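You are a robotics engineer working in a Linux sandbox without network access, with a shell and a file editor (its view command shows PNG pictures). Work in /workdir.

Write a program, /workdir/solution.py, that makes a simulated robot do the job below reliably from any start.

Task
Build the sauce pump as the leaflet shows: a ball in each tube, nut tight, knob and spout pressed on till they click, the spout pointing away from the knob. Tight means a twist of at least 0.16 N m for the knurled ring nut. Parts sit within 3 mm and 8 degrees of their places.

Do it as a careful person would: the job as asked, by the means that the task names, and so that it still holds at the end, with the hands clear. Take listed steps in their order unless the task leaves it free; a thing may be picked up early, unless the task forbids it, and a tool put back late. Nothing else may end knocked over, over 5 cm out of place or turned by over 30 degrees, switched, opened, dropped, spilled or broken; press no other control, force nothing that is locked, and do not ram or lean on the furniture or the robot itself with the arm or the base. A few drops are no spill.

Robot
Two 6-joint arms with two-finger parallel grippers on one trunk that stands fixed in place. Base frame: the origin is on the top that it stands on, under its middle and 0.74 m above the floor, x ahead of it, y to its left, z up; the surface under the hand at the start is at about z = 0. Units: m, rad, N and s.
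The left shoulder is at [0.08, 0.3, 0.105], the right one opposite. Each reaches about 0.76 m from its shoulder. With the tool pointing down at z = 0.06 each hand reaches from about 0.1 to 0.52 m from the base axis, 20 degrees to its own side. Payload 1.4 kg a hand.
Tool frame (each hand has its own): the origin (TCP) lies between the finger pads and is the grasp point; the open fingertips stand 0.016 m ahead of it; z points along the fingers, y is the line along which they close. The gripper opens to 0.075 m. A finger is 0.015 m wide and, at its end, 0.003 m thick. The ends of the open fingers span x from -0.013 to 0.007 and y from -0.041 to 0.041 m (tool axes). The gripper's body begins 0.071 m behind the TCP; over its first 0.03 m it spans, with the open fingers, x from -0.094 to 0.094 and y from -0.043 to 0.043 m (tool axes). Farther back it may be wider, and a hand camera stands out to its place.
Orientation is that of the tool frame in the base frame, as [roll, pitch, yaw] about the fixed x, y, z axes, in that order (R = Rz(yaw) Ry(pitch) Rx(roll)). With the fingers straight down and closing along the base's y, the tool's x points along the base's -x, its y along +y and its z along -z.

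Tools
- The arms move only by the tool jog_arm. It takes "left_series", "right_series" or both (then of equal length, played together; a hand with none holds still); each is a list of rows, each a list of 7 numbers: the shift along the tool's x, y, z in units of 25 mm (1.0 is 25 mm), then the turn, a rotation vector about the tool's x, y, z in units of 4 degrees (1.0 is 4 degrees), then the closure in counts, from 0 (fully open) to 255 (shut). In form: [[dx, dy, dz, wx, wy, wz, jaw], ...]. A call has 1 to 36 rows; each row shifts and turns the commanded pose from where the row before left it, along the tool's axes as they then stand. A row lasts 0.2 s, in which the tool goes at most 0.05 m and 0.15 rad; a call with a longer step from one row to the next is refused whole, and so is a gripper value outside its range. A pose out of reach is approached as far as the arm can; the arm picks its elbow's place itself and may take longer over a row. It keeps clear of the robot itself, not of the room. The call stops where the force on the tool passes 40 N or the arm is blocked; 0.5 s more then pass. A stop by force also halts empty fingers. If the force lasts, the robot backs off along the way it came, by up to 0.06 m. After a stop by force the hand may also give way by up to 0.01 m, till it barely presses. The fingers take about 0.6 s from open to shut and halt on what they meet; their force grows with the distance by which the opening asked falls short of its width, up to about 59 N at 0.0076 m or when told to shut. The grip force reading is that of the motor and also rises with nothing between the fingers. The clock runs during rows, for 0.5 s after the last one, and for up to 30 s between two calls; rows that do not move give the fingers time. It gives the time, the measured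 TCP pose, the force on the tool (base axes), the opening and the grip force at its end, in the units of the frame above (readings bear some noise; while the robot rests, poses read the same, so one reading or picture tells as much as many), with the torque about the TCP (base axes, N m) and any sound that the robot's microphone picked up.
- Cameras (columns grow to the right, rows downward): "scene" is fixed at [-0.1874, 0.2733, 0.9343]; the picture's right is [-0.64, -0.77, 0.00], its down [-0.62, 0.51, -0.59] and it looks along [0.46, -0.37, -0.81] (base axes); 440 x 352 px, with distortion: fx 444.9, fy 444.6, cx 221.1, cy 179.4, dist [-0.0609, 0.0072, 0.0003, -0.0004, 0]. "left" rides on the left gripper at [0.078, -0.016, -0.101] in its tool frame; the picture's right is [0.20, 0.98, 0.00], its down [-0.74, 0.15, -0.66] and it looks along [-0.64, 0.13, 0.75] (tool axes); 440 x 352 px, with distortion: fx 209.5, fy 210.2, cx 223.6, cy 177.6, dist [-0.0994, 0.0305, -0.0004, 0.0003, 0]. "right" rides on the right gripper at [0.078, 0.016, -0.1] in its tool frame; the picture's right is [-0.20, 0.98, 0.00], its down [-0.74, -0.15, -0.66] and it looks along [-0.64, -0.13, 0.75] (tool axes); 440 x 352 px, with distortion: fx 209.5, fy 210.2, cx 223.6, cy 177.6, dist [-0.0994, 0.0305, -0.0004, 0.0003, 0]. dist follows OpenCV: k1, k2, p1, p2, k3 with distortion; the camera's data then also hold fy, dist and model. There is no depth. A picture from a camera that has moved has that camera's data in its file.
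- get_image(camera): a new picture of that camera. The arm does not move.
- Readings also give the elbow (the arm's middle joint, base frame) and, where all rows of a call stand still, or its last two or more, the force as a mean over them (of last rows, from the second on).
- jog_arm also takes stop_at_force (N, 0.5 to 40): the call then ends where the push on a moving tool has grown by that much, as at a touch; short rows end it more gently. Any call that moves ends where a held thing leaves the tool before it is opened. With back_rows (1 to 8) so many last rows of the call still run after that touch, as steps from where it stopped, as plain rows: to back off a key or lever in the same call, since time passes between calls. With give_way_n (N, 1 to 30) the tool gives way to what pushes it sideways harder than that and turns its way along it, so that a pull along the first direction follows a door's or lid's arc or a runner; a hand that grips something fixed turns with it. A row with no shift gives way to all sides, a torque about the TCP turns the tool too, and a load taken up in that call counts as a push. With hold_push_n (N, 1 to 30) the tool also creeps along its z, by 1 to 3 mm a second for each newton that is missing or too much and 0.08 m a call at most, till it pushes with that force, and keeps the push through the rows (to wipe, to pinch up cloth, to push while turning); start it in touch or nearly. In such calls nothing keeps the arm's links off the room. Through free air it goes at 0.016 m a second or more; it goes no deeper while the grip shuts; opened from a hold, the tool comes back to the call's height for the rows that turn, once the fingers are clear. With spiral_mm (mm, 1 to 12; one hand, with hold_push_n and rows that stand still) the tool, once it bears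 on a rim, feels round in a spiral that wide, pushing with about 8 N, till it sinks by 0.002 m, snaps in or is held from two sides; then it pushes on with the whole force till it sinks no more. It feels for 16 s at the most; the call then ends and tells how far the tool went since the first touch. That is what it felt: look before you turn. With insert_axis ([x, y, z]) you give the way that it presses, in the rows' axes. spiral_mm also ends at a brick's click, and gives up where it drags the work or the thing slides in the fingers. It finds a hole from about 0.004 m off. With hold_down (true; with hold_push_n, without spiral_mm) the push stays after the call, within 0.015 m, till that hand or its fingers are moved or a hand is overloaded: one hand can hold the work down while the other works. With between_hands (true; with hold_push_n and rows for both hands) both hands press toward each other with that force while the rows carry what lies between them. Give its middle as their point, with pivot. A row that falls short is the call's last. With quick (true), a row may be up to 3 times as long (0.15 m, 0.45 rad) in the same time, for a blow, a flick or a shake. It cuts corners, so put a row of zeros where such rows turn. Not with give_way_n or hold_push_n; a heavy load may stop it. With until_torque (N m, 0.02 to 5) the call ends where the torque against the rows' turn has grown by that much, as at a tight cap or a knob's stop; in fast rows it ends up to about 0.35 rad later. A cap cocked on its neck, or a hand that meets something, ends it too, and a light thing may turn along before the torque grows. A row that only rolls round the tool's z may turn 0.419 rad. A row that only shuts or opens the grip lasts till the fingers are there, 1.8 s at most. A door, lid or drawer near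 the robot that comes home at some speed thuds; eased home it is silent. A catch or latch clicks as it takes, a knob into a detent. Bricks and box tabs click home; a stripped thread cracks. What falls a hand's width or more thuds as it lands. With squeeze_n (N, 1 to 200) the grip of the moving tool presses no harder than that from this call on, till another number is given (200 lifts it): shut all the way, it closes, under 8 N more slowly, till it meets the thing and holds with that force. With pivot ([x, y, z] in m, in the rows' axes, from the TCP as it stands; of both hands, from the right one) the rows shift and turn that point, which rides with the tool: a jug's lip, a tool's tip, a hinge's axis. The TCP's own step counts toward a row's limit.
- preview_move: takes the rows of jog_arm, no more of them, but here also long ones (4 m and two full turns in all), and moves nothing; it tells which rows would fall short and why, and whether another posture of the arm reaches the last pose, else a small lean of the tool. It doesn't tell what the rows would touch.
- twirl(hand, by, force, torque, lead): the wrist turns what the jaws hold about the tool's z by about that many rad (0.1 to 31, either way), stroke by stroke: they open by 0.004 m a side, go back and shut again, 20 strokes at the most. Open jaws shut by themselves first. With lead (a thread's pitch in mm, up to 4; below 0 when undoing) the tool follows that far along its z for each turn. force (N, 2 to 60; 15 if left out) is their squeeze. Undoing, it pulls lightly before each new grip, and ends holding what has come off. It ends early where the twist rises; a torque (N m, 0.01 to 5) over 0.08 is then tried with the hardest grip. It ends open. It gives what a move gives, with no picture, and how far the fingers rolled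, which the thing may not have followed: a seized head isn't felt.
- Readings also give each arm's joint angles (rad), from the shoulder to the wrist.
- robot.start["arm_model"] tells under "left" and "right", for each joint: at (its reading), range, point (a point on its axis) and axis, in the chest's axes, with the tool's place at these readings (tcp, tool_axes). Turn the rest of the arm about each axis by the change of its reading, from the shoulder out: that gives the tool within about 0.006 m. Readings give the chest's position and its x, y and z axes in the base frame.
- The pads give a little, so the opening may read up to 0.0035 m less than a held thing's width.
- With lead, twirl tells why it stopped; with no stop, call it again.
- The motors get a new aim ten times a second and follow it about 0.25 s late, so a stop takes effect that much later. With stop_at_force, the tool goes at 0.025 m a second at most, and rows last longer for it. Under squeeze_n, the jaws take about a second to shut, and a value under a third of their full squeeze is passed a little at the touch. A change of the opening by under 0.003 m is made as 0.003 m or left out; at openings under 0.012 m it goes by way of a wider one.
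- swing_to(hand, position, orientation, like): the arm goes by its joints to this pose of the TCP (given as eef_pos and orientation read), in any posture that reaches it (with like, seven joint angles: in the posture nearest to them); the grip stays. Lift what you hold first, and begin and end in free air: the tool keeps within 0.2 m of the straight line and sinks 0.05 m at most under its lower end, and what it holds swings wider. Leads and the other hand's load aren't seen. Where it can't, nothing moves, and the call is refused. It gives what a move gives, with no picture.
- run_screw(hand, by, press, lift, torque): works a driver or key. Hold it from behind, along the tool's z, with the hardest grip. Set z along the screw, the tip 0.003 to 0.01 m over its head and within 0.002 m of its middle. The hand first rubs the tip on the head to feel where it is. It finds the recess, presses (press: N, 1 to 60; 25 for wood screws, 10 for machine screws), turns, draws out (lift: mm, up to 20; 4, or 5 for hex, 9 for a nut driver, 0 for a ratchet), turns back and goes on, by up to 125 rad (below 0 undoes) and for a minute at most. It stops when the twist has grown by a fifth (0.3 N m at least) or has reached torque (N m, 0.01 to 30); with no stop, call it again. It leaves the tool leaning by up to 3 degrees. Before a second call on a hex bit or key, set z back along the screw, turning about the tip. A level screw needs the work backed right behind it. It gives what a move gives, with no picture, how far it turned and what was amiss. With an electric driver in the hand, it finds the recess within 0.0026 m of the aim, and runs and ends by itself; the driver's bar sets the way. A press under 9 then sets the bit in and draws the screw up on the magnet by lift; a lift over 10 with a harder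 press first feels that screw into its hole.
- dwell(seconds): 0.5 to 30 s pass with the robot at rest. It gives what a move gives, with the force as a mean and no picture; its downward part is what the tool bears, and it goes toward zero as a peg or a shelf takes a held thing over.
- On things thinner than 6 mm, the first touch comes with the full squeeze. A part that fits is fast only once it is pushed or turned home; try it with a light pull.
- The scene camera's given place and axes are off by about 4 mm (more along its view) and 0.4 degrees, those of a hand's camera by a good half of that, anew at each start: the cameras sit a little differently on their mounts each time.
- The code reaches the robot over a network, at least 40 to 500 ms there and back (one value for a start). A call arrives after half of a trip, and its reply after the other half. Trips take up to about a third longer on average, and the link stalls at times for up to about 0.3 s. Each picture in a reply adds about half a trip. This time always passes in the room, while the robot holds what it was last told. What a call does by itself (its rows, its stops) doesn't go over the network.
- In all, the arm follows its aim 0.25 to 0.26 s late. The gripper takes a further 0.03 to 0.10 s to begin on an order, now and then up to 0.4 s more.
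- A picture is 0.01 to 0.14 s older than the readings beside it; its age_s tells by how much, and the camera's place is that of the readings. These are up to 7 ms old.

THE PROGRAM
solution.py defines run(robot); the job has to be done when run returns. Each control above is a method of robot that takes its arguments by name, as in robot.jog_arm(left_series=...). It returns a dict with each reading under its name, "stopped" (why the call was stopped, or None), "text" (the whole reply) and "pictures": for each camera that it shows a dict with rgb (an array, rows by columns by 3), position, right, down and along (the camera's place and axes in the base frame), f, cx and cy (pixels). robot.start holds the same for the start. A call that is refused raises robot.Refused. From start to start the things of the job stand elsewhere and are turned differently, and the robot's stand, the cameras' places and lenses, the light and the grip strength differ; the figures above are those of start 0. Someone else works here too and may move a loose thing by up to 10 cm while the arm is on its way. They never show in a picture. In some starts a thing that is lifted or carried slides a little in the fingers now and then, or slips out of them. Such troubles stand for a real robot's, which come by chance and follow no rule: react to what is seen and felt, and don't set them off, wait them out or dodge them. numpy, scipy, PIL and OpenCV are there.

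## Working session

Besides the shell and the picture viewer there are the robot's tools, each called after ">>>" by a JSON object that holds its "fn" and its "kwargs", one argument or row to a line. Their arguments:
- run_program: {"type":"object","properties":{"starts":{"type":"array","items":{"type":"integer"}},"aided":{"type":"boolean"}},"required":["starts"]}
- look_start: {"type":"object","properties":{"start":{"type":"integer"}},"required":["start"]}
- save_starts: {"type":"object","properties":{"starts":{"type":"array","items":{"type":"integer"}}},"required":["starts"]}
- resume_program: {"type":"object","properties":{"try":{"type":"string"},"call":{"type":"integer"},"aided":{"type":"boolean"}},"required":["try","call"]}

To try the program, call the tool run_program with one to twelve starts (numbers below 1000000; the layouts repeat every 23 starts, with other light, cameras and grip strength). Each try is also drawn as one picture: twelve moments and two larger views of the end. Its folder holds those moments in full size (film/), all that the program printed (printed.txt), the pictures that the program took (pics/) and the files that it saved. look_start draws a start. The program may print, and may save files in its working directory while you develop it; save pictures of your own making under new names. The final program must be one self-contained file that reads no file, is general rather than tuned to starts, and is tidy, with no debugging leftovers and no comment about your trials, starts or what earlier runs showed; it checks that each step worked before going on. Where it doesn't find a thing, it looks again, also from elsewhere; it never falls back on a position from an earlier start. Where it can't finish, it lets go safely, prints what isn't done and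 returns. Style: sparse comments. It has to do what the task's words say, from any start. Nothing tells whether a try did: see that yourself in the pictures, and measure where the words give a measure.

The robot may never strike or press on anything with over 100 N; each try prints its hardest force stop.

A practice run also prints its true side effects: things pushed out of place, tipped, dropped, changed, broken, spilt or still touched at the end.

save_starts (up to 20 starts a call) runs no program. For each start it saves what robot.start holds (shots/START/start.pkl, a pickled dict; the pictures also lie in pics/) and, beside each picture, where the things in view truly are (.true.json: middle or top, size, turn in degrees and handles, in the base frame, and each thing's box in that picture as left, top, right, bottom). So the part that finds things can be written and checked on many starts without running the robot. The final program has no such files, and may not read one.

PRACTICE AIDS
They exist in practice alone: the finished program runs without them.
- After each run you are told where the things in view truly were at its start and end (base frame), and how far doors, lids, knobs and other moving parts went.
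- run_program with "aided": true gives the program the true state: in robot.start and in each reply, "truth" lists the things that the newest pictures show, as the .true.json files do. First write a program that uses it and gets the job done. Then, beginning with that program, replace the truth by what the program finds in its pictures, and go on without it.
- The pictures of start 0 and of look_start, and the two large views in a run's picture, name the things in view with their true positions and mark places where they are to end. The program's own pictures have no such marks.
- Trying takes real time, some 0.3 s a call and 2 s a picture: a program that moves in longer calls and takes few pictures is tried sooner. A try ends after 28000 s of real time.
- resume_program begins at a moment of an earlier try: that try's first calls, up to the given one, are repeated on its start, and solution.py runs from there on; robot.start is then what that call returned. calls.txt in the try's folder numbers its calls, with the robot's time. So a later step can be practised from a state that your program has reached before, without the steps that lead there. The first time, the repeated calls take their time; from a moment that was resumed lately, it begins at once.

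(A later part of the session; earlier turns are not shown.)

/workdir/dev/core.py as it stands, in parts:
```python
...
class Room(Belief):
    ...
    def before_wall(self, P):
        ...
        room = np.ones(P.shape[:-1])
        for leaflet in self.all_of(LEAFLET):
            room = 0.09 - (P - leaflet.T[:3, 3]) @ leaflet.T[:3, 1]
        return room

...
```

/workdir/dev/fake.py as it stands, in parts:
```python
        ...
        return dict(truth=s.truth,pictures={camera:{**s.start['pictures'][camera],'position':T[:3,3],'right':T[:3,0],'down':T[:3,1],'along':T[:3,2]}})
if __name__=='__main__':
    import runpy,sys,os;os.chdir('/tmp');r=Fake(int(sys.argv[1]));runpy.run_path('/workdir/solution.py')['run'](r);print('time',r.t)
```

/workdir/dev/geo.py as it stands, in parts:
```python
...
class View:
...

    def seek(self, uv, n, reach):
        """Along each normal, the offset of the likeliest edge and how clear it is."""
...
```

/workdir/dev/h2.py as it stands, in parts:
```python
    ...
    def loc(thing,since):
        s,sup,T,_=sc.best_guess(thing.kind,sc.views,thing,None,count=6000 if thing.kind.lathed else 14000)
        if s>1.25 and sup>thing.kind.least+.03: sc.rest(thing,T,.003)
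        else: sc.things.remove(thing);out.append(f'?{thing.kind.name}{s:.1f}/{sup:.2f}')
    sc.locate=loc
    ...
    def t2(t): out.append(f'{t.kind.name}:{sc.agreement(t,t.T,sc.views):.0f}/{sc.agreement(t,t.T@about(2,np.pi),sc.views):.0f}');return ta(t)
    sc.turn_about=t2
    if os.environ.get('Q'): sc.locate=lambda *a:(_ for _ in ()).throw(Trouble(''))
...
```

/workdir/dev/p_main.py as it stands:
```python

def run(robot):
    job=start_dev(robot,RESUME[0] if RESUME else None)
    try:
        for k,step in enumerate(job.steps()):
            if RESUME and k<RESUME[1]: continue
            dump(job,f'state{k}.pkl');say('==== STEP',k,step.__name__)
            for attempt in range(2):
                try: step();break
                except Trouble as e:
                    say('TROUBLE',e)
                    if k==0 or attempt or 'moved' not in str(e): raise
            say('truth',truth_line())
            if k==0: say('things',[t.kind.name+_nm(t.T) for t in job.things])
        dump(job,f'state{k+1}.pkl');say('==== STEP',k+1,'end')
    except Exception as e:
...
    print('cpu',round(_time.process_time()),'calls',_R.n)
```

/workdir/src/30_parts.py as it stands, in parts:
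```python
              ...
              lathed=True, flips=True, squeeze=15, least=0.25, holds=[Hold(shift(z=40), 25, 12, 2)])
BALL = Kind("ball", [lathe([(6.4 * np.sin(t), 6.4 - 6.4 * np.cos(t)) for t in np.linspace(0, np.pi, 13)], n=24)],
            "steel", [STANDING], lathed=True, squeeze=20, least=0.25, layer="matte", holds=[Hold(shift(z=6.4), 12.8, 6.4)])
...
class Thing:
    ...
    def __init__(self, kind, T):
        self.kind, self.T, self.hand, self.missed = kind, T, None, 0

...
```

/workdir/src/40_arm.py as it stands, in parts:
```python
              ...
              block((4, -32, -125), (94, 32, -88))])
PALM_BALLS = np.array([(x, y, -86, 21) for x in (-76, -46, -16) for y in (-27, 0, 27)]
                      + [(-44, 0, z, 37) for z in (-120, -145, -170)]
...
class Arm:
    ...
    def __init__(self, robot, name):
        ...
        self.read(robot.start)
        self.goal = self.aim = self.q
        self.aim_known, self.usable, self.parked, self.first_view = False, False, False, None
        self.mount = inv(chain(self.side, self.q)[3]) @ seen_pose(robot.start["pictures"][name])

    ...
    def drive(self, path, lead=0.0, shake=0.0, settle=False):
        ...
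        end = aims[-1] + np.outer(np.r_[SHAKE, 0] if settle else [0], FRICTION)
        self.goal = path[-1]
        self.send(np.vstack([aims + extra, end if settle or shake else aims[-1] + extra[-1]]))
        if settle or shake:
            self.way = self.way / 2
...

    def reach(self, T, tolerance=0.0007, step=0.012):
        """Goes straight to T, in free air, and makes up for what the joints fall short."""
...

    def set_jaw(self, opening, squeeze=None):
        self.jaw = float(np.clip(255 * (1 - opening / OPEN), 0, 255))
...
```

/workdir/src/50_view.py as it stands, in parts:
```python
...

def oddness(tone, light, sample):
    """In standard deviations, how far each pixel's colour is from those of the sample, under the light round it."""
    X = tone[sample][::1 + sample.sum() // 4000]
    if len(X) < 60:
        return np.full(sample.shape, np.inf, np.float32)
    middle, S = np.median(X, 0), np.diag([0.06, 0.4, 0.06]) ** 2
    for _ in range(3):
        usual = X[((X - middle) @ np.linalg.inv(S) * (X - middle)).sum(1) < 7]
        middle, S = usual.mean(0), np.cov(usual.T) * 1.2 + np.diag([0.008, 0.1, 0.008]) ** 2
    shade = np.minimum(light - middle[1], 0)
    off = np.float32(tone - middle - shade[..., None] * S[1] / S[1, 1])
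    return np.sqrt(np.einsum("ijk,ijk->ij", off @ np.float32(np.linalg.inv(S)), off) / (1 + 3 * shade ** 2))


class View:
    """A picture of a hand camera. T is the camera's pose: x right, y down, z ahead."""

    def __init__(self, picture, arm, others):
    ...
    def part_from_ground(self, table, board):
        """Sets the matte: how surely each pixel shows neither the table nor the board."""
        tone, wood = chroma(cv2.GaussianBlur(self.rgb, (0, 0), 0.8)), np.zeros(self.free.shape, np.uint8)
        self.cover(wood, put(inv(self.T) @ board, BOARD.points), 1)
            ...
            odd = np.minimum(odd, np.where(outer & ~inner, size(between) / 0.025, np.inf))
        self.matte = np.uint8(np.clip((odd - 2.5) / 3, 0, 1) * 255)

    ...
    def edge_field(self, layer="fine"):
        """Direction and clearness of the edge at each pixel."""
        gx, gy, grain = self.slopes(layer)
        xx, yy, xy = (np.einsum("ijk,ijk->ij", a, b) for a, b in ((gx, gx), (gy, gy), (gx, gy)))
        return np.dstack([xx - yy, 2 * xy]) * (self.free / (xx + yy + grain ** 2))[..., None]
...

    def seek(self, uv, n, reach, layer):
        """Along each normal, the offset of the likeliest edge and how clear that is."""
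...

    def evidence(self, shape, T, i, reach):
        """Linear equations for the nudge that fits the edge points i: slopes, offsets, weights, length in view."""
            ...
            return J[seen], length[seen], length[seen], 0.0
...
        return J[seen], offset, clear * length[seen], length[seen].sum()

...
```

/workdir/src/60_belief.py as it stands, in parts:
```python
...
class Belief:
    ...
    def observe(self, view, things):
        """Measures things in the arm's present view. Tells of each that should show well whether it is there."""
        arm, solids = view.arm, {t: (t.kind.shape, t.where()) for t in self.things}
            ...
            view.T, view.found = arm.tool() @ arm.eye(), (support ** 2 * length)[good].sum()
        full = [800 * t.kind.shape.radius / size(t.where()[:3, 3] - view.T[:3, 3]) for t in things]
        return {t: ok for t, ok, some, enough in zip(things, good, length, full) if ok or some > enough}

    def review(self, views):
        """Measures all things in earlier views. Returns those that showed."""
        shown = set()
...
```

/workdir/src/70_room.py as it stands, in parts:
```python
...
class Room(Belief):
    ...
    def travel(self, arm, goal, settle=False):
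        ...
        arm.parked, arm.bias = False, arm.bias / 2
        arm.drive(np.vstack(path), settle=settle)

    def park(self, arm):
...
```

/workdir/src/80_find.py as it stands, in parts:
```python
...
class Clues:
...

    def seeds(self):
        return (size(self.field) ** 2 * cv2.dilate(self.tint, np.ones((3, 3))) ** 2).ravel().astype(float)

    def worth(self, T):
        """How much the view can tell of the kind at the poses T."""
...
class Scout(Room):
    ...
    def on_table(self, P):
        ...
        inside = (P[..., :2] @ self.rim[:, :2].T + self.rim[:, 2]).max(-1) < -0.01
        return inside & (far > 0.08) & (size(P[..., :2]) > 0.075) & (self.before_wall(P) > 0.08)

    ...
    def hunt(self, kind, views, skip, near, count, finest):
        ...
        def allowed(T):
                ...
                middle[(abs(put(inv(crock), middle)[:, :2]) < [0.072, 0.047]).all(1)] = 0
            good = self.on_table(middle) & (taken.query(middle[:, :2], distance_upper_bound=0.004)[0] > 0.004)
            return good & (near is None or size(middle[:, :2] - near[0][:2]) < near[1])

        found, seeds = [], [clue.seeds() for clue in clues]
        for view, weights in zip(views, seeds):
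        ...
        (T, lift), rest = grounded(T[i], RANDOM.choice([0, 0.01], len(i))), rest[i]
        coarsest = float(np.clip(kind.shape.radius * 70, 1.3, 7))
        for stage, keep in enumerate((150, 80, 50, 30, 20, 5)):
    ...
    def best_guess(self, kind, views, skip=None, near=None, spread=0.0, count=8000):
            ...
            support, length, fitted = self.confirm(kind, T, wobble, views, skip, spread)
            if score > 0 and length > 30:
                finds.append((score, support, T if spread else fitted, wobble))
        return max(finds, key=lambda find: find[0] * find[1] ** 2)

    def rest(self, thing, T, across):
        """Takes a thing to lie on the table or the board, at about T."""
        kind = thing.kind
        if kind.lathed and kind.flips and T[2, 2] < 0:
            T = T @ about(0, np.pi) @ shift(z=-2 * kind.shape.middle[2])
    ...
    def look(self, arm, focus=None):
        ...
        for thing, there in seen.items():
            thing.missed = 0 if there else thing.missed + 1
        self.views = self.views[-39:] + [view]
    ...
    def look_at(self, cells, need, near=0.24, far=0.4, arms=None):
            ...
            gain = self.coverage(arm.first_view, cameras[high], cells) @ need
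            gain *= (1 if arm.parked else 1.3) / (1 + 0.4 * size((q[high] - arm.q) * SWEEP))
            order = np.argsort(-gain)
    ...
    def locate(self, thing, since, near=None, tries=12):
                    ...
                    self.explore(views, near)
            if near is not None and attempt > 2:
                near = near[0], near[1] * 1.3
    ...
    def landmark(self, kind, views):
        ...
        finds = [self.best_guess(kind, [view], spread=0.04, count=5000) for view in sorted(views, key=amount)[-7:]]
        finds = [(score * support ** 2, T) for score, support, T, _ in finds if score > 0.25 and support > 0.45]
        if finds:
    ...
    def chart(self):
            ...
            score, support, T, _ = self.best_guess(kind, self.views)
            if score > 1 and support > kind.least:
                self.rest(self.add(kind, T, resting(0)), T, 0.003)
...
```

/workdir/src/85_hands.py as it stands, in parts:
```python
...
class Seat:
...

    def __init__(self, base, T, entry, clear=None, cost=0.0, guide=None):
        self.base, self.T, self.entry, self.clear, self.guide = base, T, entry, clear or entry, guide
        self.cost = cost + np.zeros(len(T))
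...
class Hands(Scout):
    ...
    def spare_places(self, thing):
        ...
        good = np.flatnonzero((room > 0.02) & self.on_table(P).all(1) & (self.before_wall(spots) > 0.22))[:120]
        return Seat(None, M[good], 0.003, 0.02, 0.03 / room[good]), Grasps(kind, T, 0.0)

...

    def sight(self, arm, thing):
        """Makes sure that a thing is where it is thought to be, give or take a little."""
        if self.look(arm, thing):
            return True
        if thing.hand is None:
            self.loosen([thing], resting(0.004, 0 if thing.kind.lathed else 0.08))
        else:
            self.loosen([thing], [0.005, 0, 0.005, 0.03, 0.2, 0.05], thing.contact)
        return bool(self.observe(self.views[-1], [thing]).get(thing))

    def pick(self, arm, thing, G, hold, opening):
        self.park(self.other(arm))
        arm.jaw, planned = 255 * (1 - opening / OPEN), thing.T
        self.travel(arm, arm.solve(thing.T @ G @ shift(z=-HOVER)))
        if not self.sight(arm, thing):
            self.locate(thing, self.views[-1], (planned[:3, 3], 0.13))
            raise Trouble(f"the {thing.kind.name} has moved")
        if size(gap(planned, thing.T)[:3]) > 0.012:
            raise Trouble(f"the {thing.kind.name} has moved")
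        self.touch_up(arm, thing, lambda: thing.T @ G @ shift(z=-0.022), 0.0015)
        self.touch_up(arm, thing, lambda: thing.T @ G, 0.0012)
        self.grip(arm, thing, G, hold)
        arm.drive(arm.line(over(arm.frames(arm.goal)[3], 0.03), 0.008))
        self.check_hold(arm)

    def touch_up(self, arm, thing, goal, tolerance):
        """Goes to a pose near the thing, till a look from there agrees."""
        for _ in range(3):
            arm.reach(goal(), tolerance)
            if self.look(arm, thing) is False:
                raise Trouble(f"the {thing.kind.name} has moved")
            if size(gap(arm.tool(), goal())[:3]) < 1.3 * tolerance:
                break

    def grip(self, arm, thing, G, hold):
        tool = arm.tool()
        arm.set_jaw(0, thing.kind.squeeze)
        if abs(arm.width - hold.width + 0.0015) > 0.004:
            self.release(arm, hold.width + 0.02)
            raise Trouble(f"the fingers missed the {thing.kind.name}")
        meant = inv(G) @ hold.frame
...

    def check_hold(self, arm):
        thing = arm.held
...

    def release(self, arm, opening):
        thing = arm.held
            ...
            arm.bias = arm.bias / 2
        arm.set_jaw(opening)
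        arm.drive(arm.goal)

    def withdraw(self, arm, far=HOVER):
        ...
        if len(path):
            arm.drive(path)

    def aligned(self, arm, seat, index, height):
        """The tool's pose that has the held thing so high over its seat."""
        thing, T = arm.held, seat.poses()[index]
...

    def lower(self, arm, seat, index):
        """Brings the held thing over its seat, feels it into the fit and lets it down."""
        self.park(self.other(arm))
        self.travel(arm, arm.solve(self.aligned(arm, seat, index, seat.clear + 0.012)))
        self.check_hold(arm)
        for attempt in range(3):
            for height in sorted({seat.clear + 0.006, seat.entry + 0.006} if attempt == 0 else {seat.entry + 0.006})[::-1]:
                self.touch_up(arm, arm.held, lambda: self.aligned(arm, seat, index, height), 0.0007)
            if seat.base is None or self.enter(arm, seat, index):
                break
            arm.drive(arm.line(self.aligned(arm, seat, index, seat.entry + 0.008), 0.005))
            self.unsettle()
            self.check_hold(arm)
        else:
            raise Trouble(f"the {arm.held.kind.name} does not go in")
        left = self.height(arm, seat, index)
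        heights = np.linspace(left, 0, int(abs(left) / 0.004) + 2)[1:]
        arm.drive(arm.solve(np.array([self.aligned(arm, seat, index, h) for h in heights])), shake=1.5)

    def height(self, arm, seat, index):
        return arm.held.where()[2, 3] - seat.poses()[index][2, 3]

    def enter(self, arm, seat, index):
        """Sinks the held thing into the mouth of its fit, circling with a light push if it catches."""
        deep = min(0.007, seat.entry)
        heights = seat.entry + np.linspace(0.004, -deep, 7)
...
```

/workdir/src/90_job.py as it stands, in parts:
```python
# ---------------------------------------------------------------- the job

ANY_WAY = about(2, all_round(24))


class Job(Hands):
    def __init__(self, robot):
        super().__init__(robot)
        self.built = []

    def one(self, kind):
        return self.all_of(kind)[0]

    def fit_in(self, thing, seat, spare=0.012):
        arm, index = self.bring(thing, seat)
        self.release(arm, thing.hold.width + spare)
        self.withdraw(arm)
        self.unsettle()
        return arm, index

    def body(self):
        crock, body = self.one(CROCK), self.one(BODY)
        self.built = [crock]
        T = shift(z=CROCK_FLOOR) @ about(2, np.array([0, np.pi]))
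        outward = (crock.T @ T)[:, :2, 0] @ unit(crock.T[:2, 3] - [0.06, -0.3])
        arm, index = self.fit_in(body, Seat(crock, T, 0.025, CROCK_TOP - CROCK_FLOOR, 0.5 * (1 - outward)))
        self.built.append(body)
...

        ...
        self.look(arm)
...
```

View /workdir/v/a.png

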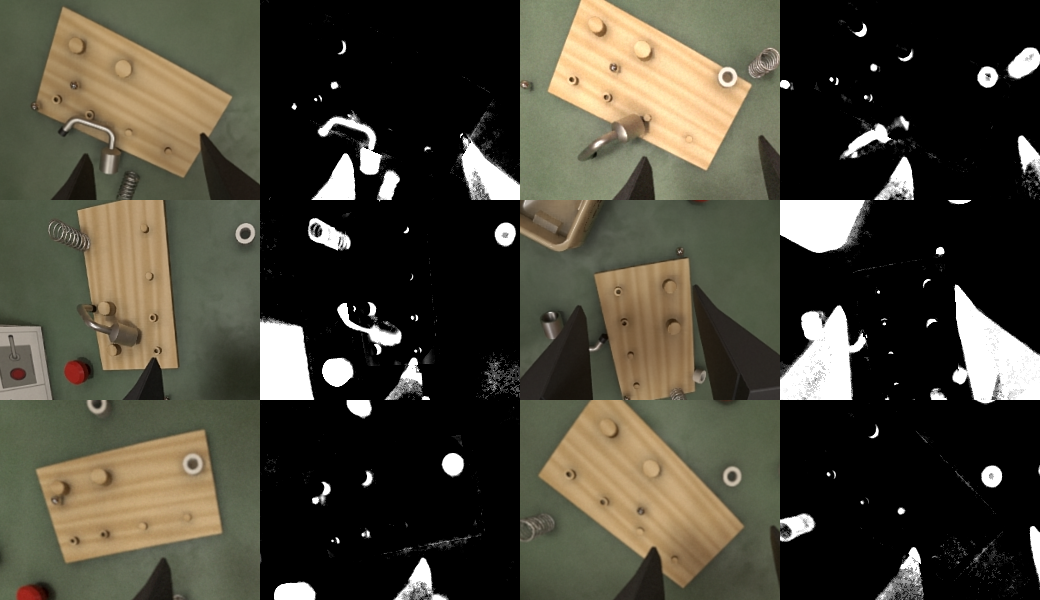

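```bash
cd /workdir && PYTHONPATH=dev python - <<'E'
from ed import *
sub('src/50_view.py','np.diag([0.008, 0.1, 0.008]) ** 2','np.diag([0.008, 0.05, 0.008]) ** 2')
sub('src/50_view.py','''        X = tone[sample][::1 + sample.sum() // 4000]
''','''''') if 0 else None
cut('src/50_view.py','def oddness','\n\nclass View','''def oddness(tone, light, sample):
    """In standard deviations, how far each pixel's colour is from those of the sample, under the light round it."""
    X = np.dstack([tone, light])[sample][::1 + sample.sum() // 4000]
    if len(X) < 60:
        return np.full(sample.shape, np.inf, np.float32)
    middle, S = np.median(X, 0), np.diag([0.06, 0.4, 0.06, 0.4]) ** 2
    for _ in range(3):
        usual = X[((X - middle) @ np.linalg.inv(S) * (X - middle)).sum(1) < 9]
        middle, S = usual.mean(0), np.cov(usual.T) * 1.2 + np.diag([0.008, 0.07, 0.008, 0.02]) ** 2
    shade, slope = np.minimum(light - middle[3], 0.3), S[3, :3] / S[3, 3]
    S, slope[1] = S[:3, :3] - np.outer(slope, S[3, :3]), 1
    off = np.float32(tone - middle[:3] - shade[..., None] * slope)
    return np.sqrt(np.einsum("ijk,ijk->ij", off @ np.float32(np.linalg.inv(S)), off) / (1 + 3 * shade ** 2))
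''')
sub('src/50_view.py','''        offset, clear = self.seek(uv[seen], n[seen], reach, shape.layer)
''','''        if shape.layer == "matte":
            offset, clear = self.blob(uv, n, seen)
        else:
            offset, clear = self.seek(uv[seen], n[seen], reach)
''')
sub('src/50_view.py','''    def evidence(self''','''    def blob(self, uv, n, seen):
        """As seek does, for a small round thing that mirrors the table and so has no clear outline."""
        start = centre = (uv.min(0) + uv.max(0)) / 2
        radius = size(uv - centre).mean()
        disc = grid(*[np.linspace(-1.8, 1.8, 19)] * 2)
        for _ in range(4):
            spots = centre + disc * radius
            shown = self.sees(spots)
            matte = pick(self.matte, spots)[:, 0] / 255 * shown
            weight = matte * np.clip(1.4 - size(disc), 0, 0.5)
            centre = centre + radius * weight @ disc / (weight.sum() + 1)
        clear = matte[size(disc) < 0.65].mean() - 0.7 * matte[size(disc) > 1.45].mean()
        return n[seen] @ (centre - start), 0.7 * max(clear, 0) * shown[size(disc) < 1].mean() ** 3

    def evidence(self''')
sub('src/50_view.py','def seek(self, uv, n, reach, layer):','def seek(self, uv, n, reach):')
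sub('src/50_view.py','''        gx, gy, grain = self.slopes(layer)
        gx, gy = (cv2.remap''','''        gx, gy, grain = self.slopes("fine")
        gx, gy = (cv2.remap''')
sub('src/30_parts.py','[lathe([(6.4 * np.sin(t), 6.4 - 6.4 * np.cos(t)) for t in np.linspace(0, np.pi, 13)], n=24)]','[lathe([(0, 0)] + [(5.6 * np.sin(t), 7 - 5.6 * np.cos(t)) for t in np.linspace(0.6, np.pi, 11)], n=24)]')
sub('src/80_find.py','''        return inside & (far > 0.08) & (size(P[..., :2]) > 0.075) & (self.before_wall(P) > 0.08)''','''        for leaflet in self.all_of(LEAFLET):
            inside &= (self.before_wall(P) > 0.175) | (abs((P - leaflet.T[:3, 3]) @ leaflet.T[:3, 0]) > 0.24)
        return inside & (far > 0.08) & (size(P[..., :2]) > 0.075) & (P[..., 0] > 0.02) & (self.before_wall(P) > 0.08)''')
sub('src/80_find.py','''    def worth(self, T):''','''    def vote(self, P):
        uv = self.view.project(P)
        return pick(cv2.dilate(self.tint, np.ones((3, 3))) - 0.4 * self.open, uv)[:, 0] * self.view.sees(uv)

    def worth(self, T):''')
cut('src/80_find.py','        found, seeds = [], [clue.seeds()','        coarsest =','''        rest = RANDOM.choice(len(odds), count, p=odds)
        T = about(2, RANDOM.uniform(0, 2 * np.pi, count)) @ kind.rests[rest]
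        T = nudge(T, RANDOM.normal(size=(count, 6)) * kind.wobble[rest, None] * [0, 0, 0, 1, 1, 0])
        T[:, 2, 3] = -put(T, kind.corners)[..., 2].min(1)
        P = put(T, RANDOM.choice(kind.shape.P, (count, 1)))[:, 0]
        spots = np.vstack([clue.spots(P[:, 2] + 0.01 * RANDOM.integers(2, size=count) * bool(boards)) for clue in clues])
        spots = spots[self.on_table(spots) & (near is None or size(spots[:, :2] - near[0][:2]) < near[1] + kind.shape.radius)]
        votes = np.maximum(sum(clue.vote(spots) for clue in clues), 0) ** 2 if len(spots) else np.zeros(1)
        if not votes.any():
            return []
        spots, order = RANDOM.choice(spots, count, p=votes / votes.sum()), np.argsort(P[:, 2])
        i = order[np.searchsorted(P[order, 2], spots[:, 2] - RANDOM.uniform(0, 0.01, count)).clip(0, count - 1)]
        i = np.where(RANDOM.random(count) < 0.3, np.arange(count), i)
        (T, lift), rest = grounded(shift(*(spots - P[i])[:, :2].T) @ T[i], RANDOM.choice([0, 0.01], count)), rest[i]
''')
cut('src/80_find.py','    def seeds(self):','    def vote','''    def spots(self, heights):
        """Points at some of these heights that lie on the edges of coloured patches."""
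        weights = (size(self.field) ** 2 * cv2.dilate(self.tint, np.ones((3, 3))) ** 2).ravel().astype(float) + 1e-12
        heights = heights[:int(5 * weights.sum()) + 1]
        pixel = RANDOM.choice(len(weights), len(heights), p=weights / weights.sum())
        rays = self.view.rays(np.c_[pixel % self.open.shape[1], pixel // self.open.shape[1]])
        far = (heights - self.view.T[2, 3]) / rays[:, 2]
        return (self.view.T[:3, 3] + rays * far[:, None])[(far > 0) & (far < 0.45 + 4 * self.kind.shape.radius)]

''')
E
./build.sh; cd dev; export OMP_NUM_THREADS=1 OPENBLAS_NUM_THREADS=1; (python h3.py SPOUT,SPRING,BALL 014_start{0,1,3} 013_start{0,1,3,11} > /tmp/a.txt 2>&1 &  python h3.py SPOUT,SPRING,BALL 013_start{4..10} > /tmp/b.txt 2>&1; wait); cat /tmp/a.txt /tmp/b.txt
```

```text
0 spo 30/47 x17/21@420,-723l139 | spr 27/35 x8/24@634,-670l77 | bal 49/67 XX17/30@365,131l0[10.  4.] x17/30@366,131l0 9
1 spo 45/34 x10/21@232,-842l84 | spr 41/44 x11/25@616,-746l72 | bal 52/61 40/52 x17/32@330,136l0 8
3 spo 15/47 x9/18@795,-616l129 | spr 32/34 x20/38@302,-12l107 | bal 46/66 50/61 none 8
0 spo 26/42 x10/17@249,-779l52 | spr 21/41 x3/16@782,-631l62 | bal 51/67 XX17/20@207,70l0[ 8. -6.] x13/19@207,70l0 10
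1 spo 41/37 x11/13@476,-776l111 | spr 40/41 x15/29@163,437l96 | bal 50/57 35/63 x9/27@330,136l0 8
3 spo 13/53 x2/21@340,-739l125 | spr 34/35 x5/21@373,-93l94 | bal 44/66 41/64 x14/28@516,-473l0 9
11 spo 48/39 x4/17@544,-694l142 | spr 36/39 x0/12@217,-356l82 | bal 49/64 28/58 x4/23@252,-366l0 9
4 spo 27/36 x10/13@246,-778l154 | spr 36/39 x19/30@335,-14l64 | bal 54/68 46/63 x8/24@376,-18l0 10
5 spo 33/36 x14/18@449,-786l138 | spr 38/42 x14/65@187,433l77 | bal 63/67 42/66 x10/34@282,-53l0 9
6 spo 33/45 x11/20@505,-769l135 | spr 15/33 x7/15@39,216l114 | bal 46/66 41/67 x14/32@245,-11l0 9
7 spo 36/42 x8/16@430,-723l130 | spr 32/41 x3/26@286,509l103 | bal 33/59 19/46 x13/39@407,-482l0 9
8 spo 12/40 x14/21@337,-746l145 | spr 21/35 none | bal 66/68 54/57 none 9
9 spo XX7/15@738,-638l111 6/56 | spr 27/39 x7/26@456,-315l83 | bal 28/64 29/62 none 10
10 spo 25/51 x6/16@616,-677l150 | spr 35/36 x8/26@349,-383l118 | bal 64/66 52/67 x6/35@347,-371l0 9
```

```bash
cd /workdir && PYTHONPATH=dev python - <<'E'
from ed import *
cut('src/50_view.py','        tone, wood = chroma(','        self.matte = np.uint8(np.clip','''        tone = chroma(cv2.GaussianBlur(self.rgb, (0, 0), 0.8))
        light, hue = np.log(cv2.medianBlur(self.rgb[..., 1].copy(), 45) + np.float32(8)), (tone - table)[..., ::2]
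        whole, slab, top = masks = np.zeros((3, *self.free.shape), np.uint8)
        height = BOARD.points[:, 2]
        for mask, part in zip(masks, (height < 1, height < 0.0101, abs(height - 0.01) < 1e-4)):
            self.cover(mask, put(inv(self.T) @ board, BOARD.points[part]), 1)
        whole, slab = (cv2.dilate(mask, np.ones((5, 5))) > 0 for mask in (whole, slab))
        top = cv2.erode(top, np.ones((5, 5))) > 0
        odd = np.where(top, np.inf, oddness(tone, light, self.free & ~whole & (size(hue) < 0.1)))
        if whole.any():
            wood = oddness(tone, np.maximum(light, np.median(light[whole]) - 0.3), self.free & top & (size(hue - TAN) < 0.15))
            mixed = size(hue - np.clip(hue @ TAN / (TAN @ TAN), 0, 1.3)[..., None] * TAN) / 0.025
            odd = np.min([odd, np.where(whole, wood, np.inf), np.where(slab & ~top, mixed, np.inf)], 0)
''')
sub('src/50_view.py','oddness(tone, np.maximum(light, np.median(light[whole]) - 0.3), ','oddness(tone, light, ')
sub('src/80_find.py','distance_upper_bound=0.004)[0] > 0.004','distance_upper_bound=0.01)[0] > 0.0055')
cut('src/80_find.py','''        return max(finds, key=lambda find: find[0] * find[1] ** 2)''','\n    def rest','''        return max(finds, key=lambda find: find[0] + find[1])
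''')
sub('src/80_find.py','if score > 0 and length > 30:','if score > 0.02 and length > 30:')
cut('src/80_find.py','        kind = thing.kind\n        for attempt in range(tries):','''            if near is not None and attempt''','''        kind, eyed = thing.kind, []
        for attempt in range(tries):
            views = self.views[self.views.index(since) if since in self.views else 0:]
            score, support, T, _ = self.best_guess(kind, views, thing, near, count=5000 if kind.lathed else 10000)
            sureness = score + support - kind.least
            looks = sum(T is not None and size(put(T, kind.shape.middle) - P) < 0.008 for P in eyed)
            if support > kind.least + 0.03 and sureness > (0.42, 0.33, 0.25)[min(looks, 2)] + 0.15 * (kind is BALL):
                self.rest(thing, T, 0.003)
                if kind is LID:
                    self.turn_about(thing, views)
                return
            with contextlib.suppress(Trouble):
                if sureness > 0.1 and looks < 3 and attempt % 4 < 3:
                    eyed.append(put(T, kind.shape.middle))
                    hull = put(T, kind.corners)
                    self.look_at(hull, np.ones(len(hull)), 0.2 + kind.shape.radius, 0.3 + kind.shape.radius)
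                else:
                    self.explore(views, near)
''')
sub('src/80_find.py','if score > 1 and support > kind.least:','if score > 0.3 and support > kind.least:')
sub('src/80_find.py','if score > 0.25 and support > 0.45]','if score > 0.1 and support > 0.45]')
E
./build.sh; cd dev; export OMP_NUM_THREADS=1 OPENBLAS_NUM_THREADS=1; sed -i "s/if s>1.25 and sup>thing.kind.least+.03:/if s+sup-thing.kind.least>.42+.15*(thing.kind is BALL) and sup>thing.kind.least+.03:/; s/{s:.1f}\/{sup:.2f}/{s*100:.0f}\/{sup*100:.0f}/; s/    sc.turn_about=t2//; s/sc.rest(thing,T,.003)/sc.rest(thing,T,.003);thing.kind is LID and sc.turn_about(thing,sc.views)/" h2.py; unset Q; (python h2.py 014_start{0,1,3,5} 013_start{0..3} > /tmp/a.txt 2>&1 &  python h2.py 013_start{4..11} > /tmp/b.txt 2>&1; wait); cat /tmp/a.txt /tmp/b.txt | sed 's/\[[^]]*\]//g'
```

```text
014_start0   ?spring26/35 ?ball13/51 => lea2 boa2 cro1 kno1 lid3 bod4 plu3 nut1 col1 col1 spo1 bal1 28
014_start1   ?plunger23/45 => lea3 boa2 cro3 kno1 lid4 bod2 nut3 col1 col2 spo2 spr2 bal3 bal3 26
014_start3   ?spout17/46 ?spring31/33 => lea2 boa1 cro4 kno1 lid2 bod3 plu2 nut2 col1 col1 bal1 bal2 30
014_start5    => lea10 boa8 cro7 kno9 lid8 bod8 plu9 nut7 col6 col9 spo9 spr5 bal8 bal8 37
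013_start0   ?spring23/43 ?ball15/54 => lea1 boa1 cro2 kno2 lid1 bod1 plu1 nut2 col1 col2 spo2 bal2 39
013_start1   => lea2 boa1 cro1 kno0 lid3 bod2 plu2 nut1 col1 col1 spo6 spr1 bal1 bal1 31
013_start2   ?lid25/33 ?body19/41 => lea5 boa4 cro1 kno3 plu0 nut2 col3 col3 spo1 spr4 bal2 bal4 22
013_start3   ?spout17/50 ?spring31/35 => lea1 boa1 cro4 kno2 lid2 bod1 plu1 nut1 col2 col1 bal1 bal1 35
013_start4   => lea3 boa2 cro2 kno2 lid3 bod2 plu2 nut2 col2 col4 spo2 spr3 bal2 bal3 33
013_start5    => lea10 boa9 cro3 kno8 lid8 bod10 plu10 nut9 col9 col9 spo10 spr8 bal8 bal8 38
013_start6    ?spring25/37 => lea2 boa1 cro2 kno0 lid1 bod1 plu1 nut0 col2 col0 spo2 bal0 bal1 39
013_start7   ?ball28/35 => lea1 boa3 cro2 kno1 lid1 bod1 plu1 nut1 col3 col5 spo5 spr3 bal3 36
013_start8    ?spout19/42 ?spring18/35 => lea2 boa2 cro1 kno1 lid2 bod1 plu1 nut0 col1 col2 bal2 bal2 43
013_start9    ?spout7/53 => lea1 boa1 cro4 kno1 lid2 bod2 plu1 nut3 col3 col2 spr2 bal1 bal1 38
013_start10   => lea3 boa3 cro2 kno2 lid2 bod1 plu1 nut2 col3 col3 spo4 spr2 bal4 bal1 36
013_start11   => lea3 boa2 cro1 kno1 lid3 bod1 plu1 nut2 col2 col1 spo2 spr1 bal1 bal2 32
```

```bash
cd /workdir && PYTHONPATH=dev python - <<'E'
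from ed import *
cut('src/40_arm.py','PALM_BALLS = ','LIMB =','''PALM_BALLS = np.array([(x, y, z, 9) for x, y, z in grid(np.linspace(-87, -1, 6), np.linspace(-36, 36, 5), [-77, -95])
                       if z > -80 or abs(y) > 30 or abs(x + 44) > 40]
                      + [(-44, 0, z, 37) for z in (-120, -145, -170)]
                      + [(x, 0, -118, 12) for x in (5, 25, 45, 65)]) / 1000
''')
sub('src/40_arm.py','''        self.goal = path[-1]
''','''        self.goal = path[-1]
        self.trail.append(path)
''')
sub('src/40_arm.py','''        self.goal = self.aim = self.q
        self.aim_known, self.usable''','''        self.goal = self.aim = self.q
        self.trail = []
        self.aim_known, self.usable''')
cut('src/40_arm.py','    def reach(self','    def set_jaw','''    def reach(self, T, tolerance=0.001, step=0.012):
        """Goes straight to T, in free air, and makes up for what the joints fall short."""
        self.drive(self.line(T, step), settle=True)
        for _ in range(3):
            short = self.solve(T, way=self.way) - self.q
            if size(gap(self.tool(), T)[:3]) < tolerance:
                break
            if (abs(self.bias + short) > 0.045).any():
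                raise Trouble(f"the {self.name} hand meets something")
            self.bias = self.bias + 0.7 * short
            self.drive(self.goal, settle=True)

    def retrace(self):
        """Backs out to where the last long move ended."""
        if not self.aim_known:
            self.synchronise()
        if self.trail:
            path = np.vstack(self.trail)[::-1]
            steps = np.cumsum(size(np.diff(path, axis=0, prepend=path[:1]) * SWEEP))
            path = path[size((path - self.q) * SWEEP).argmin():] if steps[-1] else path
            self.bias = self.bias / 2
            self.drive(np.vstack([path[:-1:2], path[-1]]))
        self.trail = []

''')
sub('src/40_arm.py','''            steps = np.cumsum(size(np.diff(path, axis=0, prepend=path[:1]) * SWEEP))
            path = path[size((path - self.q) * SWEEP).argmin():] if steps[-1] else path
''','''            path = path[np.flatnonzero(size((path - path[0]) * SWEEP) < 0.004)[-1]:]
''')
sub('src/70_room.py','''        arm.drive(np.vstack(path), settle=settle)
''','''        arm.trail = []
        try:
            arm.drive(np.vstack(path), settle=settle)
        finally:
            arm.trail = [arm.goal[None]]
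''')
sub('src/30_parts.py','self.kind, self.T, self.hand, self.missed = kind, T, None, 0','self.kind, self.T, self.hand = kind, T, None\n        self.missed_in = None  # the first view that showed its place empty')
cut('src/60_belief.py','        full = [800','\n    def review','''        verdicts = {}
        for thing, ok, share, shown in zip(things, good, support, length):
            far = size(put(thing.where(), thing.kind.shape.middle) - view.T[:3, 3])
            plain = shown > min(650 * thing.kind.shape.radius / far, 200) and far < 0.28 + 2 * thing.kind.shape.radius
            if ok or (plain and share < 0.5 * thing.kind.least):
                verdicts[thing] = bool(ok)
        return verdicts
''')
sub('src/60_belief.py','Tells of each that should show well whether it is there.','Tells which are there and which are plainly not.')
sub('src/80_find.py','thing.missed = 0 if there else thing.missed + 1','thing.missed_in = None if there or thing.hand else thing.missed_in or view')
sub('src/80_find.py','''            gain *= (1 if arm.parked else 1.3)''','''            gain *= 1 if arm.held is None else 0.01 / max(arm.held.kind.shape.radius, 0.02)
            gain *= (1 if arm.parked else 1.3)''')
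sub('src/80_find.py','''                self.rest(thing, T, 0.003)
                if kind is LID:''','''                self.rest(thing, T, 0.003)
                thing.missed_in = None
                if kind is LID:''')
cut('src/85_hands.py','    def sight(self, arm, thing):','    def grip(self','''    def sight(self, arm, thing):
        """Makes sure that a thing is where it is thought to be, give or take a little."""
        if self.look(arm, thing):
            return True
        if thing.hand is None:
            self.loosen([thing], resting(0.004, 0 if thing.kind.lathed else 0.08))
        elif thing.kind is not BALL:
            self.loosen([thing], [0.005, 0, 0.005, 0.03, 0.2, 0.05], thing.contact)
        there = self.observe(self.views[-1], [thing]).get(thing)
        if there:
            thing.missed_in = None
        return there

    def watch(self, place):
        """Stops the work if a thing is missing that may now be in the way at this place."""
        for thing in self.things:
            if thing.missed_in and size((thing.T[:3, 3] - place)[:2]) < 0.25:
                raise Trouble(f"the {thing.kind.name} has moved")

    def pick(self, arm, thing, G, hold, opening):
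        self.park(self.other(arm))
        arm.jaw, planned = 255 * (1 - opening / OPEN), thing.T
        self.travel(arm, arm.solve(thing.T @ G @ shift(z=-HOVER)))
        if not self.sight(arm, thing):
            thing.missed_in = self.views[-1]
        self.watch(planned[:3, 3])
        if size(gap(planned, thing.T)[:3]) > 0.008:
            raise Trouble(f"the {thing.kind.name} is not quite where it was")
        self.touch_up(arm, thing, lambda: thing.T @ G @ shift(z=-0.022), 0.002)
        self.touch_up(arm, thing, lambda: thing.T @ G, 0.0013)
        self.grip(arm, thing, G, hold)
        arm.trail = []
        arm.drive(arm.line(over(arm.frames(arm.goal)[3], 0.03), 0.008))
        arm.trail = []
        self.check_hold(arm)

    def touch_up(self, arm, thing, goal, tolerance):
        """Goes to a pose near the thing, till a look from there agrees."""
        for _ in range(3):
            arm.reach(goal(), tolerance)
            self.look(arm, thing)
            self.watch(arm.tool()[:3, 3])
            if size(gap(arm.tool(), goal())[:3]) < 1.4 * tolerance:
                break

''')
sub('src/85_hands.py','''            raise Trouble(f"the fingers missed''','''            thing.missed_in = self.views[-1]
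            raise Trouble(f"the fingers missed''')
cut('src/85_hands.py','    def check_hold','    def release','''    def has_hold(self, arm):
        return arm.width > max(arm.held.hold.width - 0.007, 0.0006)

    def check_hold(self, arm):
        if not self.has_hold(arm):
            raise Trouble(f"the {arm.held.kind.name} has slipped out")
        self.sight(arm, arm.held)

''')
sub('src/85_hands.py','''        arm.set_jaw(opening)
        arm.drive(arm.goal)
''','''        arm.set_jaw(opening)
''')
sub('src/85_hands.py','''            arm.drive(path)

    def aligned''','''            arm.drive(path)
        arm.trail = []

    def aligned''')
cut('src/85_hands.py','    def lower(self','    def height','''    def lower(self, arm, seat, index):
        """Brings the held thing over its seat, feels it into the fit and lets it down."""
        self.park(self.other(arm))
        self.travel(arm, arm.solve(self.aligned(arm, seat, index, seat.clear + 0.012)))
        self.check_hold(arm)
        self.watch(seat.poses()[index][:3, 3])
        if seat.clear > seat.entry + 0.01:
            self.touch_up(arm, arm.held, lambda: self.aligned(arm, seat, index, seat.clear + 0.006), 0.002)
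        for _ in range(3):
            self.touch_up(arm, arm.held, lambda: self.aligned(arm, seat, index, seat.entry + 0.005), seat.tolerance)
            if not seat.entry or self.enter(arm, seat, index):
                break
            arm.drive(arm.line(self.aligned(arm, seat, index, seat.entry + 0.008), 0.005))
            self.unsettle()
            self.check_hold(arm)
        else:
            raise Trouble(f"the {arm.held.kind.name} does not go in")
        left = self.height(arm, seat, index)
        heights = np.linspace(left, 0, int(abs(left) / 0.004) + 2)[1:]
        arm.drive(arm.solve(np.array([self.aligned(arm, seat, index, h) for h in heights])), shake=1.5)
        if self.height(arm, seat, index) > 0.006:
            self.unsettle()
            raise Trouble(f"the {arm.held.kind.name} sticks")

''')
sub('src/85_hands.py','''cost=0.0, guide=None):
''','''cost=0.0, guide=None, tolerance=0.0008):
        self.tolerance = tolerance
''')
sub('src/85_hands.py','Seat(None, M[good], 0.003, 0.02, 0.03 / room[good])','Seat(None, M[good], 0, 0.02, 0.03 / room[good], tolerance=0.002)')
sub('src/85_hands.py','''            if not self.sight(arm, thing):
                self.locate(thing, self.views[-1], (thing.T[:3, 3], 0.08))
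''','''            if not self.sight(arm, thing):
                self.locate(thing, self.views[-1], (thing.T[:3, 3], 0.08))
''')
open('/workdir/src/90_job.py','w').write('''# ---------------------------------------------------------------- the job

ANY_WAY = about(2, all_round(24))
LID_SEAT = CROCK_TOP - CROCK_FLOOR


class Job(Hands):
    def __init__(self, robot):
        super().__init__(robot)
        self.built = []

    def one(self, kind):
        return self.all_of(kind)[0]

    def loose(self, kind):
        """The one of a kind that is in a hand, or else any that is not built in yet."""
        return max((t for t in self.all_of(kind) if t not in self.built), key=lambda t: t.hand is not None)

    def recover(self):
        """Gets the hands out of whatever they are in, and finds what is missing."""
        for arm in self.arms:
            thing = arm.held
            lost = thing is not None and not self.has_hold(arm)
            if lost:
                place = thing.where()[:3, 3]
                thing.hand = arm.held = None
                self.reset(thing, shift(*place[:2], -1), resting(0))
            if arm.usable:
                arm.retrace()
            if lost:
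                arm.jaw = 0.0
                self.look(arm)
                thing.missed_in = self.views[-1]
        for thing in sorted(self.things, key=lambda t: t.kind is not CROCK):
            if thing.missed_in and thing.kind in (BOARD, LEAFLET):
                thing.missed_in = None
            elif thing.missed_in:
                self.refind(thing)

    def refind(self, thing):
        if thing in self.built[1:]:
            thing.missed_in = None
            return self.unsettle()
        riders, before = self.built[1:] if thing.kind is CROCK else [], thing.T
        self.things = [t for t in self.things if t not in riders]
        try:
            self.locate(thing, thing.missed_in, (thing.T[:3, 3], 0.13))
        finally:
            self.things += riders
        if thing.kind is CROCK:
            thing.T = thing.T @ about(2, np.pi * (before[:3, 0] @ thing.T[:3, 0] < 0))
            for rider in riders:
                rider.missed_in = None
                self.reset(rider, thing.T @ inv(before) @ rider.T, resting(0.003, 0.03 * (not rider.kind.lathed)))

    def fit_in(self, thing, seat, spare=0.012):
        arm, index = self.bring(thing, seat)
        self.release(arm, thing.hold.width + spare)
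        self.withdraw(arm)
        self.unsettle()
        return arm

    def body(self):
        crock, body = self.one(CROCK), self.one(BODY)
        self.built = [crock]
        T = shift(z=CROCK_FLOOR) @ about(2, np.array([0, np.pi]))
        outward = (crock.T @ T)[:, :2, 0] @ unit(crock.T[:2, 3] - [0.06, -0.3])
        arm = self.fit_in(body, Seat(crock, T, 0.025, CROCK_TOP - CROCK_FLOOR, 0.5 * (1 - outward), tolerance=0.0012))
        self.built.append(body)
        self.reset(body, shift(z=CROCK_FLOOR) @ pose(body.T[:3, 3] * [1, 1, 0]) @ about(2, yaw(body.T)), resting(0.002, 0.03))
        self.sight(arm, body)

    def drop_in(self, kind, x, z, entry):
        thing = self.loose(kind)
        arm = self.fit_in(thing, Seat(self.one(BODY), shift(x, 0, z) @ ANY_WAY, entry, tolerance=0.0013), 0.008)
        self.things.remove(thing)
        self.look(arm)

    def first_ball(self):
        self.drop_in(BALL, BIG_TUBE, TUBE_TOP, 0)

    def second_ball(self):
        self.drop_in(BALL, SMALL_TUBE, TUBE_TOP, 0)

    def spring(self):
        self.drop_in(SPRING, BIG_TUBE, TUBE_TOP - 0.025, 0.025)

    def plunger(self):
        plunger = self.one(PLUNGER)
        arm = self.fit_in(plunger, Seat(self.one(BODY), shift(BIG_TUBE, 0, 0.09) @ ANY_WAY, 0.04))
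        self.loosen([plunger], [0.001, 0.001, 0.012, 0.03, 0.03, 0])
        self.built.append(plunger)
        self.sight(arm, plunger)

    def rod_top(self):
        return put(inv(self.one(BODY).T) @ self.one(PLUNGER).T, 2 * PLUNGER.shape.middle)[2]

    def lid(self):
        lid = self.one(LID)
        seat = Seat(self.one(BODY), shift(0, 0, LID_SEAT + 0.001)[None], TUBE_TOP - LID_SEAT, self.rod_top() - LID_SEAT)
        arm = self.fit_in(lid, seat)
        self.built.append(lid)
        self.sight(arm, lid)

    def nut_on(self):
        nut, z = self.one(NUT), TUBE_TOP + 0.001
        seat = Seat(self.one(BODY), shift(BIG_TUBE, 0, z) @ ANY_WAY, self.rod_top() - z - 0.014, self.rod_top() - z,
                    guide=self.one(PLUNGER))
        arm = self.fit_in(nut, seat)
        self.loosen([nut], [0.001, 0.001, 0.005, 0.01, 0.01, 0])
        self.built.append(nut)
        self.sight(arm, nut)

    def steps(self):
        return [self.survey, self.body, self.first_ball, self.second_ball, self.spring, self.plunger, self.lid, self.nut_on]
''')
open('/workdir/dev/p_main.py','w').write('''
def run(robot):
    job=start_dev(robot,RESUME[0] if RESUME else None)
    try:
        for k,step in enumerate(job.steps()):
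            if RESUME and k<RESUME[1]: continue
            dump(job,f'state{k}.pkl');say('==== STEP',k,step.__name__)
            for attempt in range(4):
                try:
                    if k: job.recover()
                    step();break
                except Trouble as e:
                    say('TROUBLE',e);dump(job,f'trouble{_R.n}.pkl')
                    if k==0 or attempt==3: raise
            say('truth',truth_line())
            if k==0: say('things',[t.kind.name+_nm(t.T) for t in job.things])
        dump(job,f'state{k+1}.pkl');say('==== STEP',k+1,'end')
    except Exception as e:
        dump(job,'fail.pkl');say(''.join(_tb.format_exc().splitlines(True)[-(1 if isinstance(e,Trouble) else 9):]));print('failed',step.__name__,repr(e))
    print('cpu',round(_time.process_time()),'calls',_R.n)
''')
E
./mk.sh; cat > dev/pl.py <<'E'
"""offline dry run of the job with the truth in place of pictures"""
from rp import *
from fake import Fake
import sys,time,traceback
class J(Job):
    def look(s,arm,focus=None): s.views.append(None);return True
    def sight(s,arm,t): return True
    def grip(s,arm,thing,G,hold):
        arm.jaw=255*(1-hold.width/OPEN);arm.width=hold.width;thing.lay,thing.hand,thing.hold,thing.contact,arm.held=thing.T,arm,hold,np.zeros(3),thing;thing.T=inv(G)
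    def has_hold(s,arm): return True
    def height(s,*a): return 0
    def touch_up(s,arm,thing,goal,tol): arm.drive(arm.line(goal()))
    def plan(s,thing,seat):
        r=Job.plan(s,thing,seat)
        if thing.hand is None: s.note.append(f"{r[0].name[0]}{180-np.degrees(lean(r[4].poses()[r[5]]@r[1])):.0f}"+('' if r[4] is seat else '~'))
        return r
def setup(n):
    j=J(Fake(n));j.rim=ConvexHull([[-.05,-.8],[.75,-.8],[.75,.55],[-.05,.55]]).equations;j.note=[]
    for a in j.arms: a.usable=True;a.errors[:]=0;a.sag=lambda q:0;a.drive=(lambda a:lambda path,*x,**k:(setattr(a,'goal',np.atleast_2d(path)[-1]),setattr(a,'q',a.goal)))(a);a.set_jaw=(lambda a:lambda o,s=None:(setattr(a,'width',o),setattr(a,'jaw',255*(1-o/OPEN))))(a);a.aim_known=True
    tr=alltruth(n)
    try: tr=tr+[o for o in pickle.load(open('/workdir/dev/extra.pkl','rb'))[n%23] if not any(p['name']==o['name'] and size(np.subtract(p['centre'],o['centre']))<.004 for p in tr)]
    except Exception: pass
    for o in tr:
        k=KINDS.get(o['name'])
        if k is None: continue
        T=tpose(o)
        if k is BALL: T=shift(*o['centre'][:2],.01*(o['centre'][2]>.012))
        elif o['tilt']>3:
            R=about(2,np.radians(o['yaw']))@about(*((1,np.radians(o['tilt'])) if k is not SPOUT or o['tilt']<60 else (0,np.radians(o['tilt']))))
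            T=shift(*(o['centre']-put(R,k.shape.middle)))@R;T=over(T,max(0,-put(T,k.corners)[:,2].min()))
        j.add(k,T,resting(.001))
    if not j.all_of(LEAFLET): j.add(LEAFLET,shift(.637,-.093)@about(2,np.radians(-75)),resting(.001))
    return j
if __name__=='__main__':
  for n in map(int,sys.argv[1:]):
    j=setup(n);t0=time.time();out=[]
    for step in j.steps()[1:]:
        j.note=[]
        try: step()
        except Trouble as e:
            j.note.append('!'+str(e)[4:])
            for a in j.arms:
                if a.held: j.things.remove(a.held);a.held=None
                a.goal=a.q=j.stance(a,0);a.parked=True
        except (ValueError,IndexError) as e: j.note.append('?'+(str(e)[:30] if 'empty' not in str(e) else ''))
        if step.__name__=='plunger' and j.all_of(PLUNGER): j.one(PLUNGER).T=j.one(BODY).T@shift(BIG_TUBE,0,.075)
        out.append(step.__name__[:3]+':'+','.join(j.note))
    print(n,' '.join(out),round(time.time()-t0),flush=True)
E
cd dev; export OMP_NUM_THREADS=1 OPENBLAS_NUM_THREADS=1; (python pl.py 0 1 3 4 5 6 7 8 9 10 11 > /tmp/a.txt 2>&1 &  python pl.py {12..22} > /tmp/b.txt 2>&1; wait); cat /tmp/a.txt /tmp/b.txt
```

```text
0 bod:r30 fir:r15 sec:r15 spr:r82 plu:r30,!right arm finds no free way lid:l35 nut:r30 16
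1 bod:l30 fir:r8 sec:? spr:r15 plu:l30 lid:l10~,r20 nut:l30 10
3 bod:r30 fir:r15 sec:? spr:r22 plu:r30 lid:l35 nut:r30 7
4 bod:l38 fir:? sec:? spr:r15 plu:r30 lid:r45 nut:l38 7
5 bod:r30 fir:r22 sec:r8 spr:r15 plu:r30 lid:l45 nut:r30 8
6 bod:r30 fir:? sec:? spr:r22 plu:l38 lid:l40 nut:l30 7
7 bod:l38 fir:r8 sec:? spr:r22 plu:r30 lid:r45 nut:r30 6
8 bod:r30 fir:r15 sec:? spr:r22 plu:r30 lid:l10~,l35 nut:r30 10
9 bod:r30 fir:r8 sec:r8 spr:r22 plu:l38 lid:l5~,r10~,r35 nut:r22 45
10 bod:r30 fir:r15 sec:? spr:r22 plu:r38 lid:l35 nut:r22 8
11 bod:r30 fir:r15 sec:? spr:r22 plu:r30 lid:l0~,l40 nut:r22 9
12 bod:r30 fir:r8 sec:? spr:r15 plu:r30 lid:l45 nut:r22 7
13 bod:l30 fir:r8 sec:r15 spr:r15 plu:r30 lid:l0~,r25 nut:r22 11
14 bod:r30 fir:r7 sec:r15 spr:r30 plu:r30 lid:l5~,l35 nut:r22 12
15 bod:l30 fir:r8 sec:!and can take the ball to its place spr:r22 plu:l38 lid:l10~,l30 nut:l30 10
16 bod:r30 fir:r8 sec:r15 spr:r15 plu:r30 lid:l30 nut:r30 9
17 bod:l38 fir:r8 sec:r15 spr:r22 plu:r30 lid:l40 nut:r22 10
18 bod:l38 fir:r7 sec:? spr:r22 plu:r30 lid:r30 nut:r22 14
19 bod:l38 fir:r8 sec:r15 spr:? plu:l30 lid:l20 nut:l22 6
20 bod:r22 fir:r15 sec:r15 spr:r22 plu:r30 lid:l5~,l30 nut:r22 12
21 bod:l38 fir:r15 sec:r15 spr:? plu:?list index out of range lid:?list index out of range nut:?list index out of range 3
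22 bod:r38 fir:r8 sec:r8 spr:r22 plu:r38 lid:l0~,r20 nut:r30 10
```

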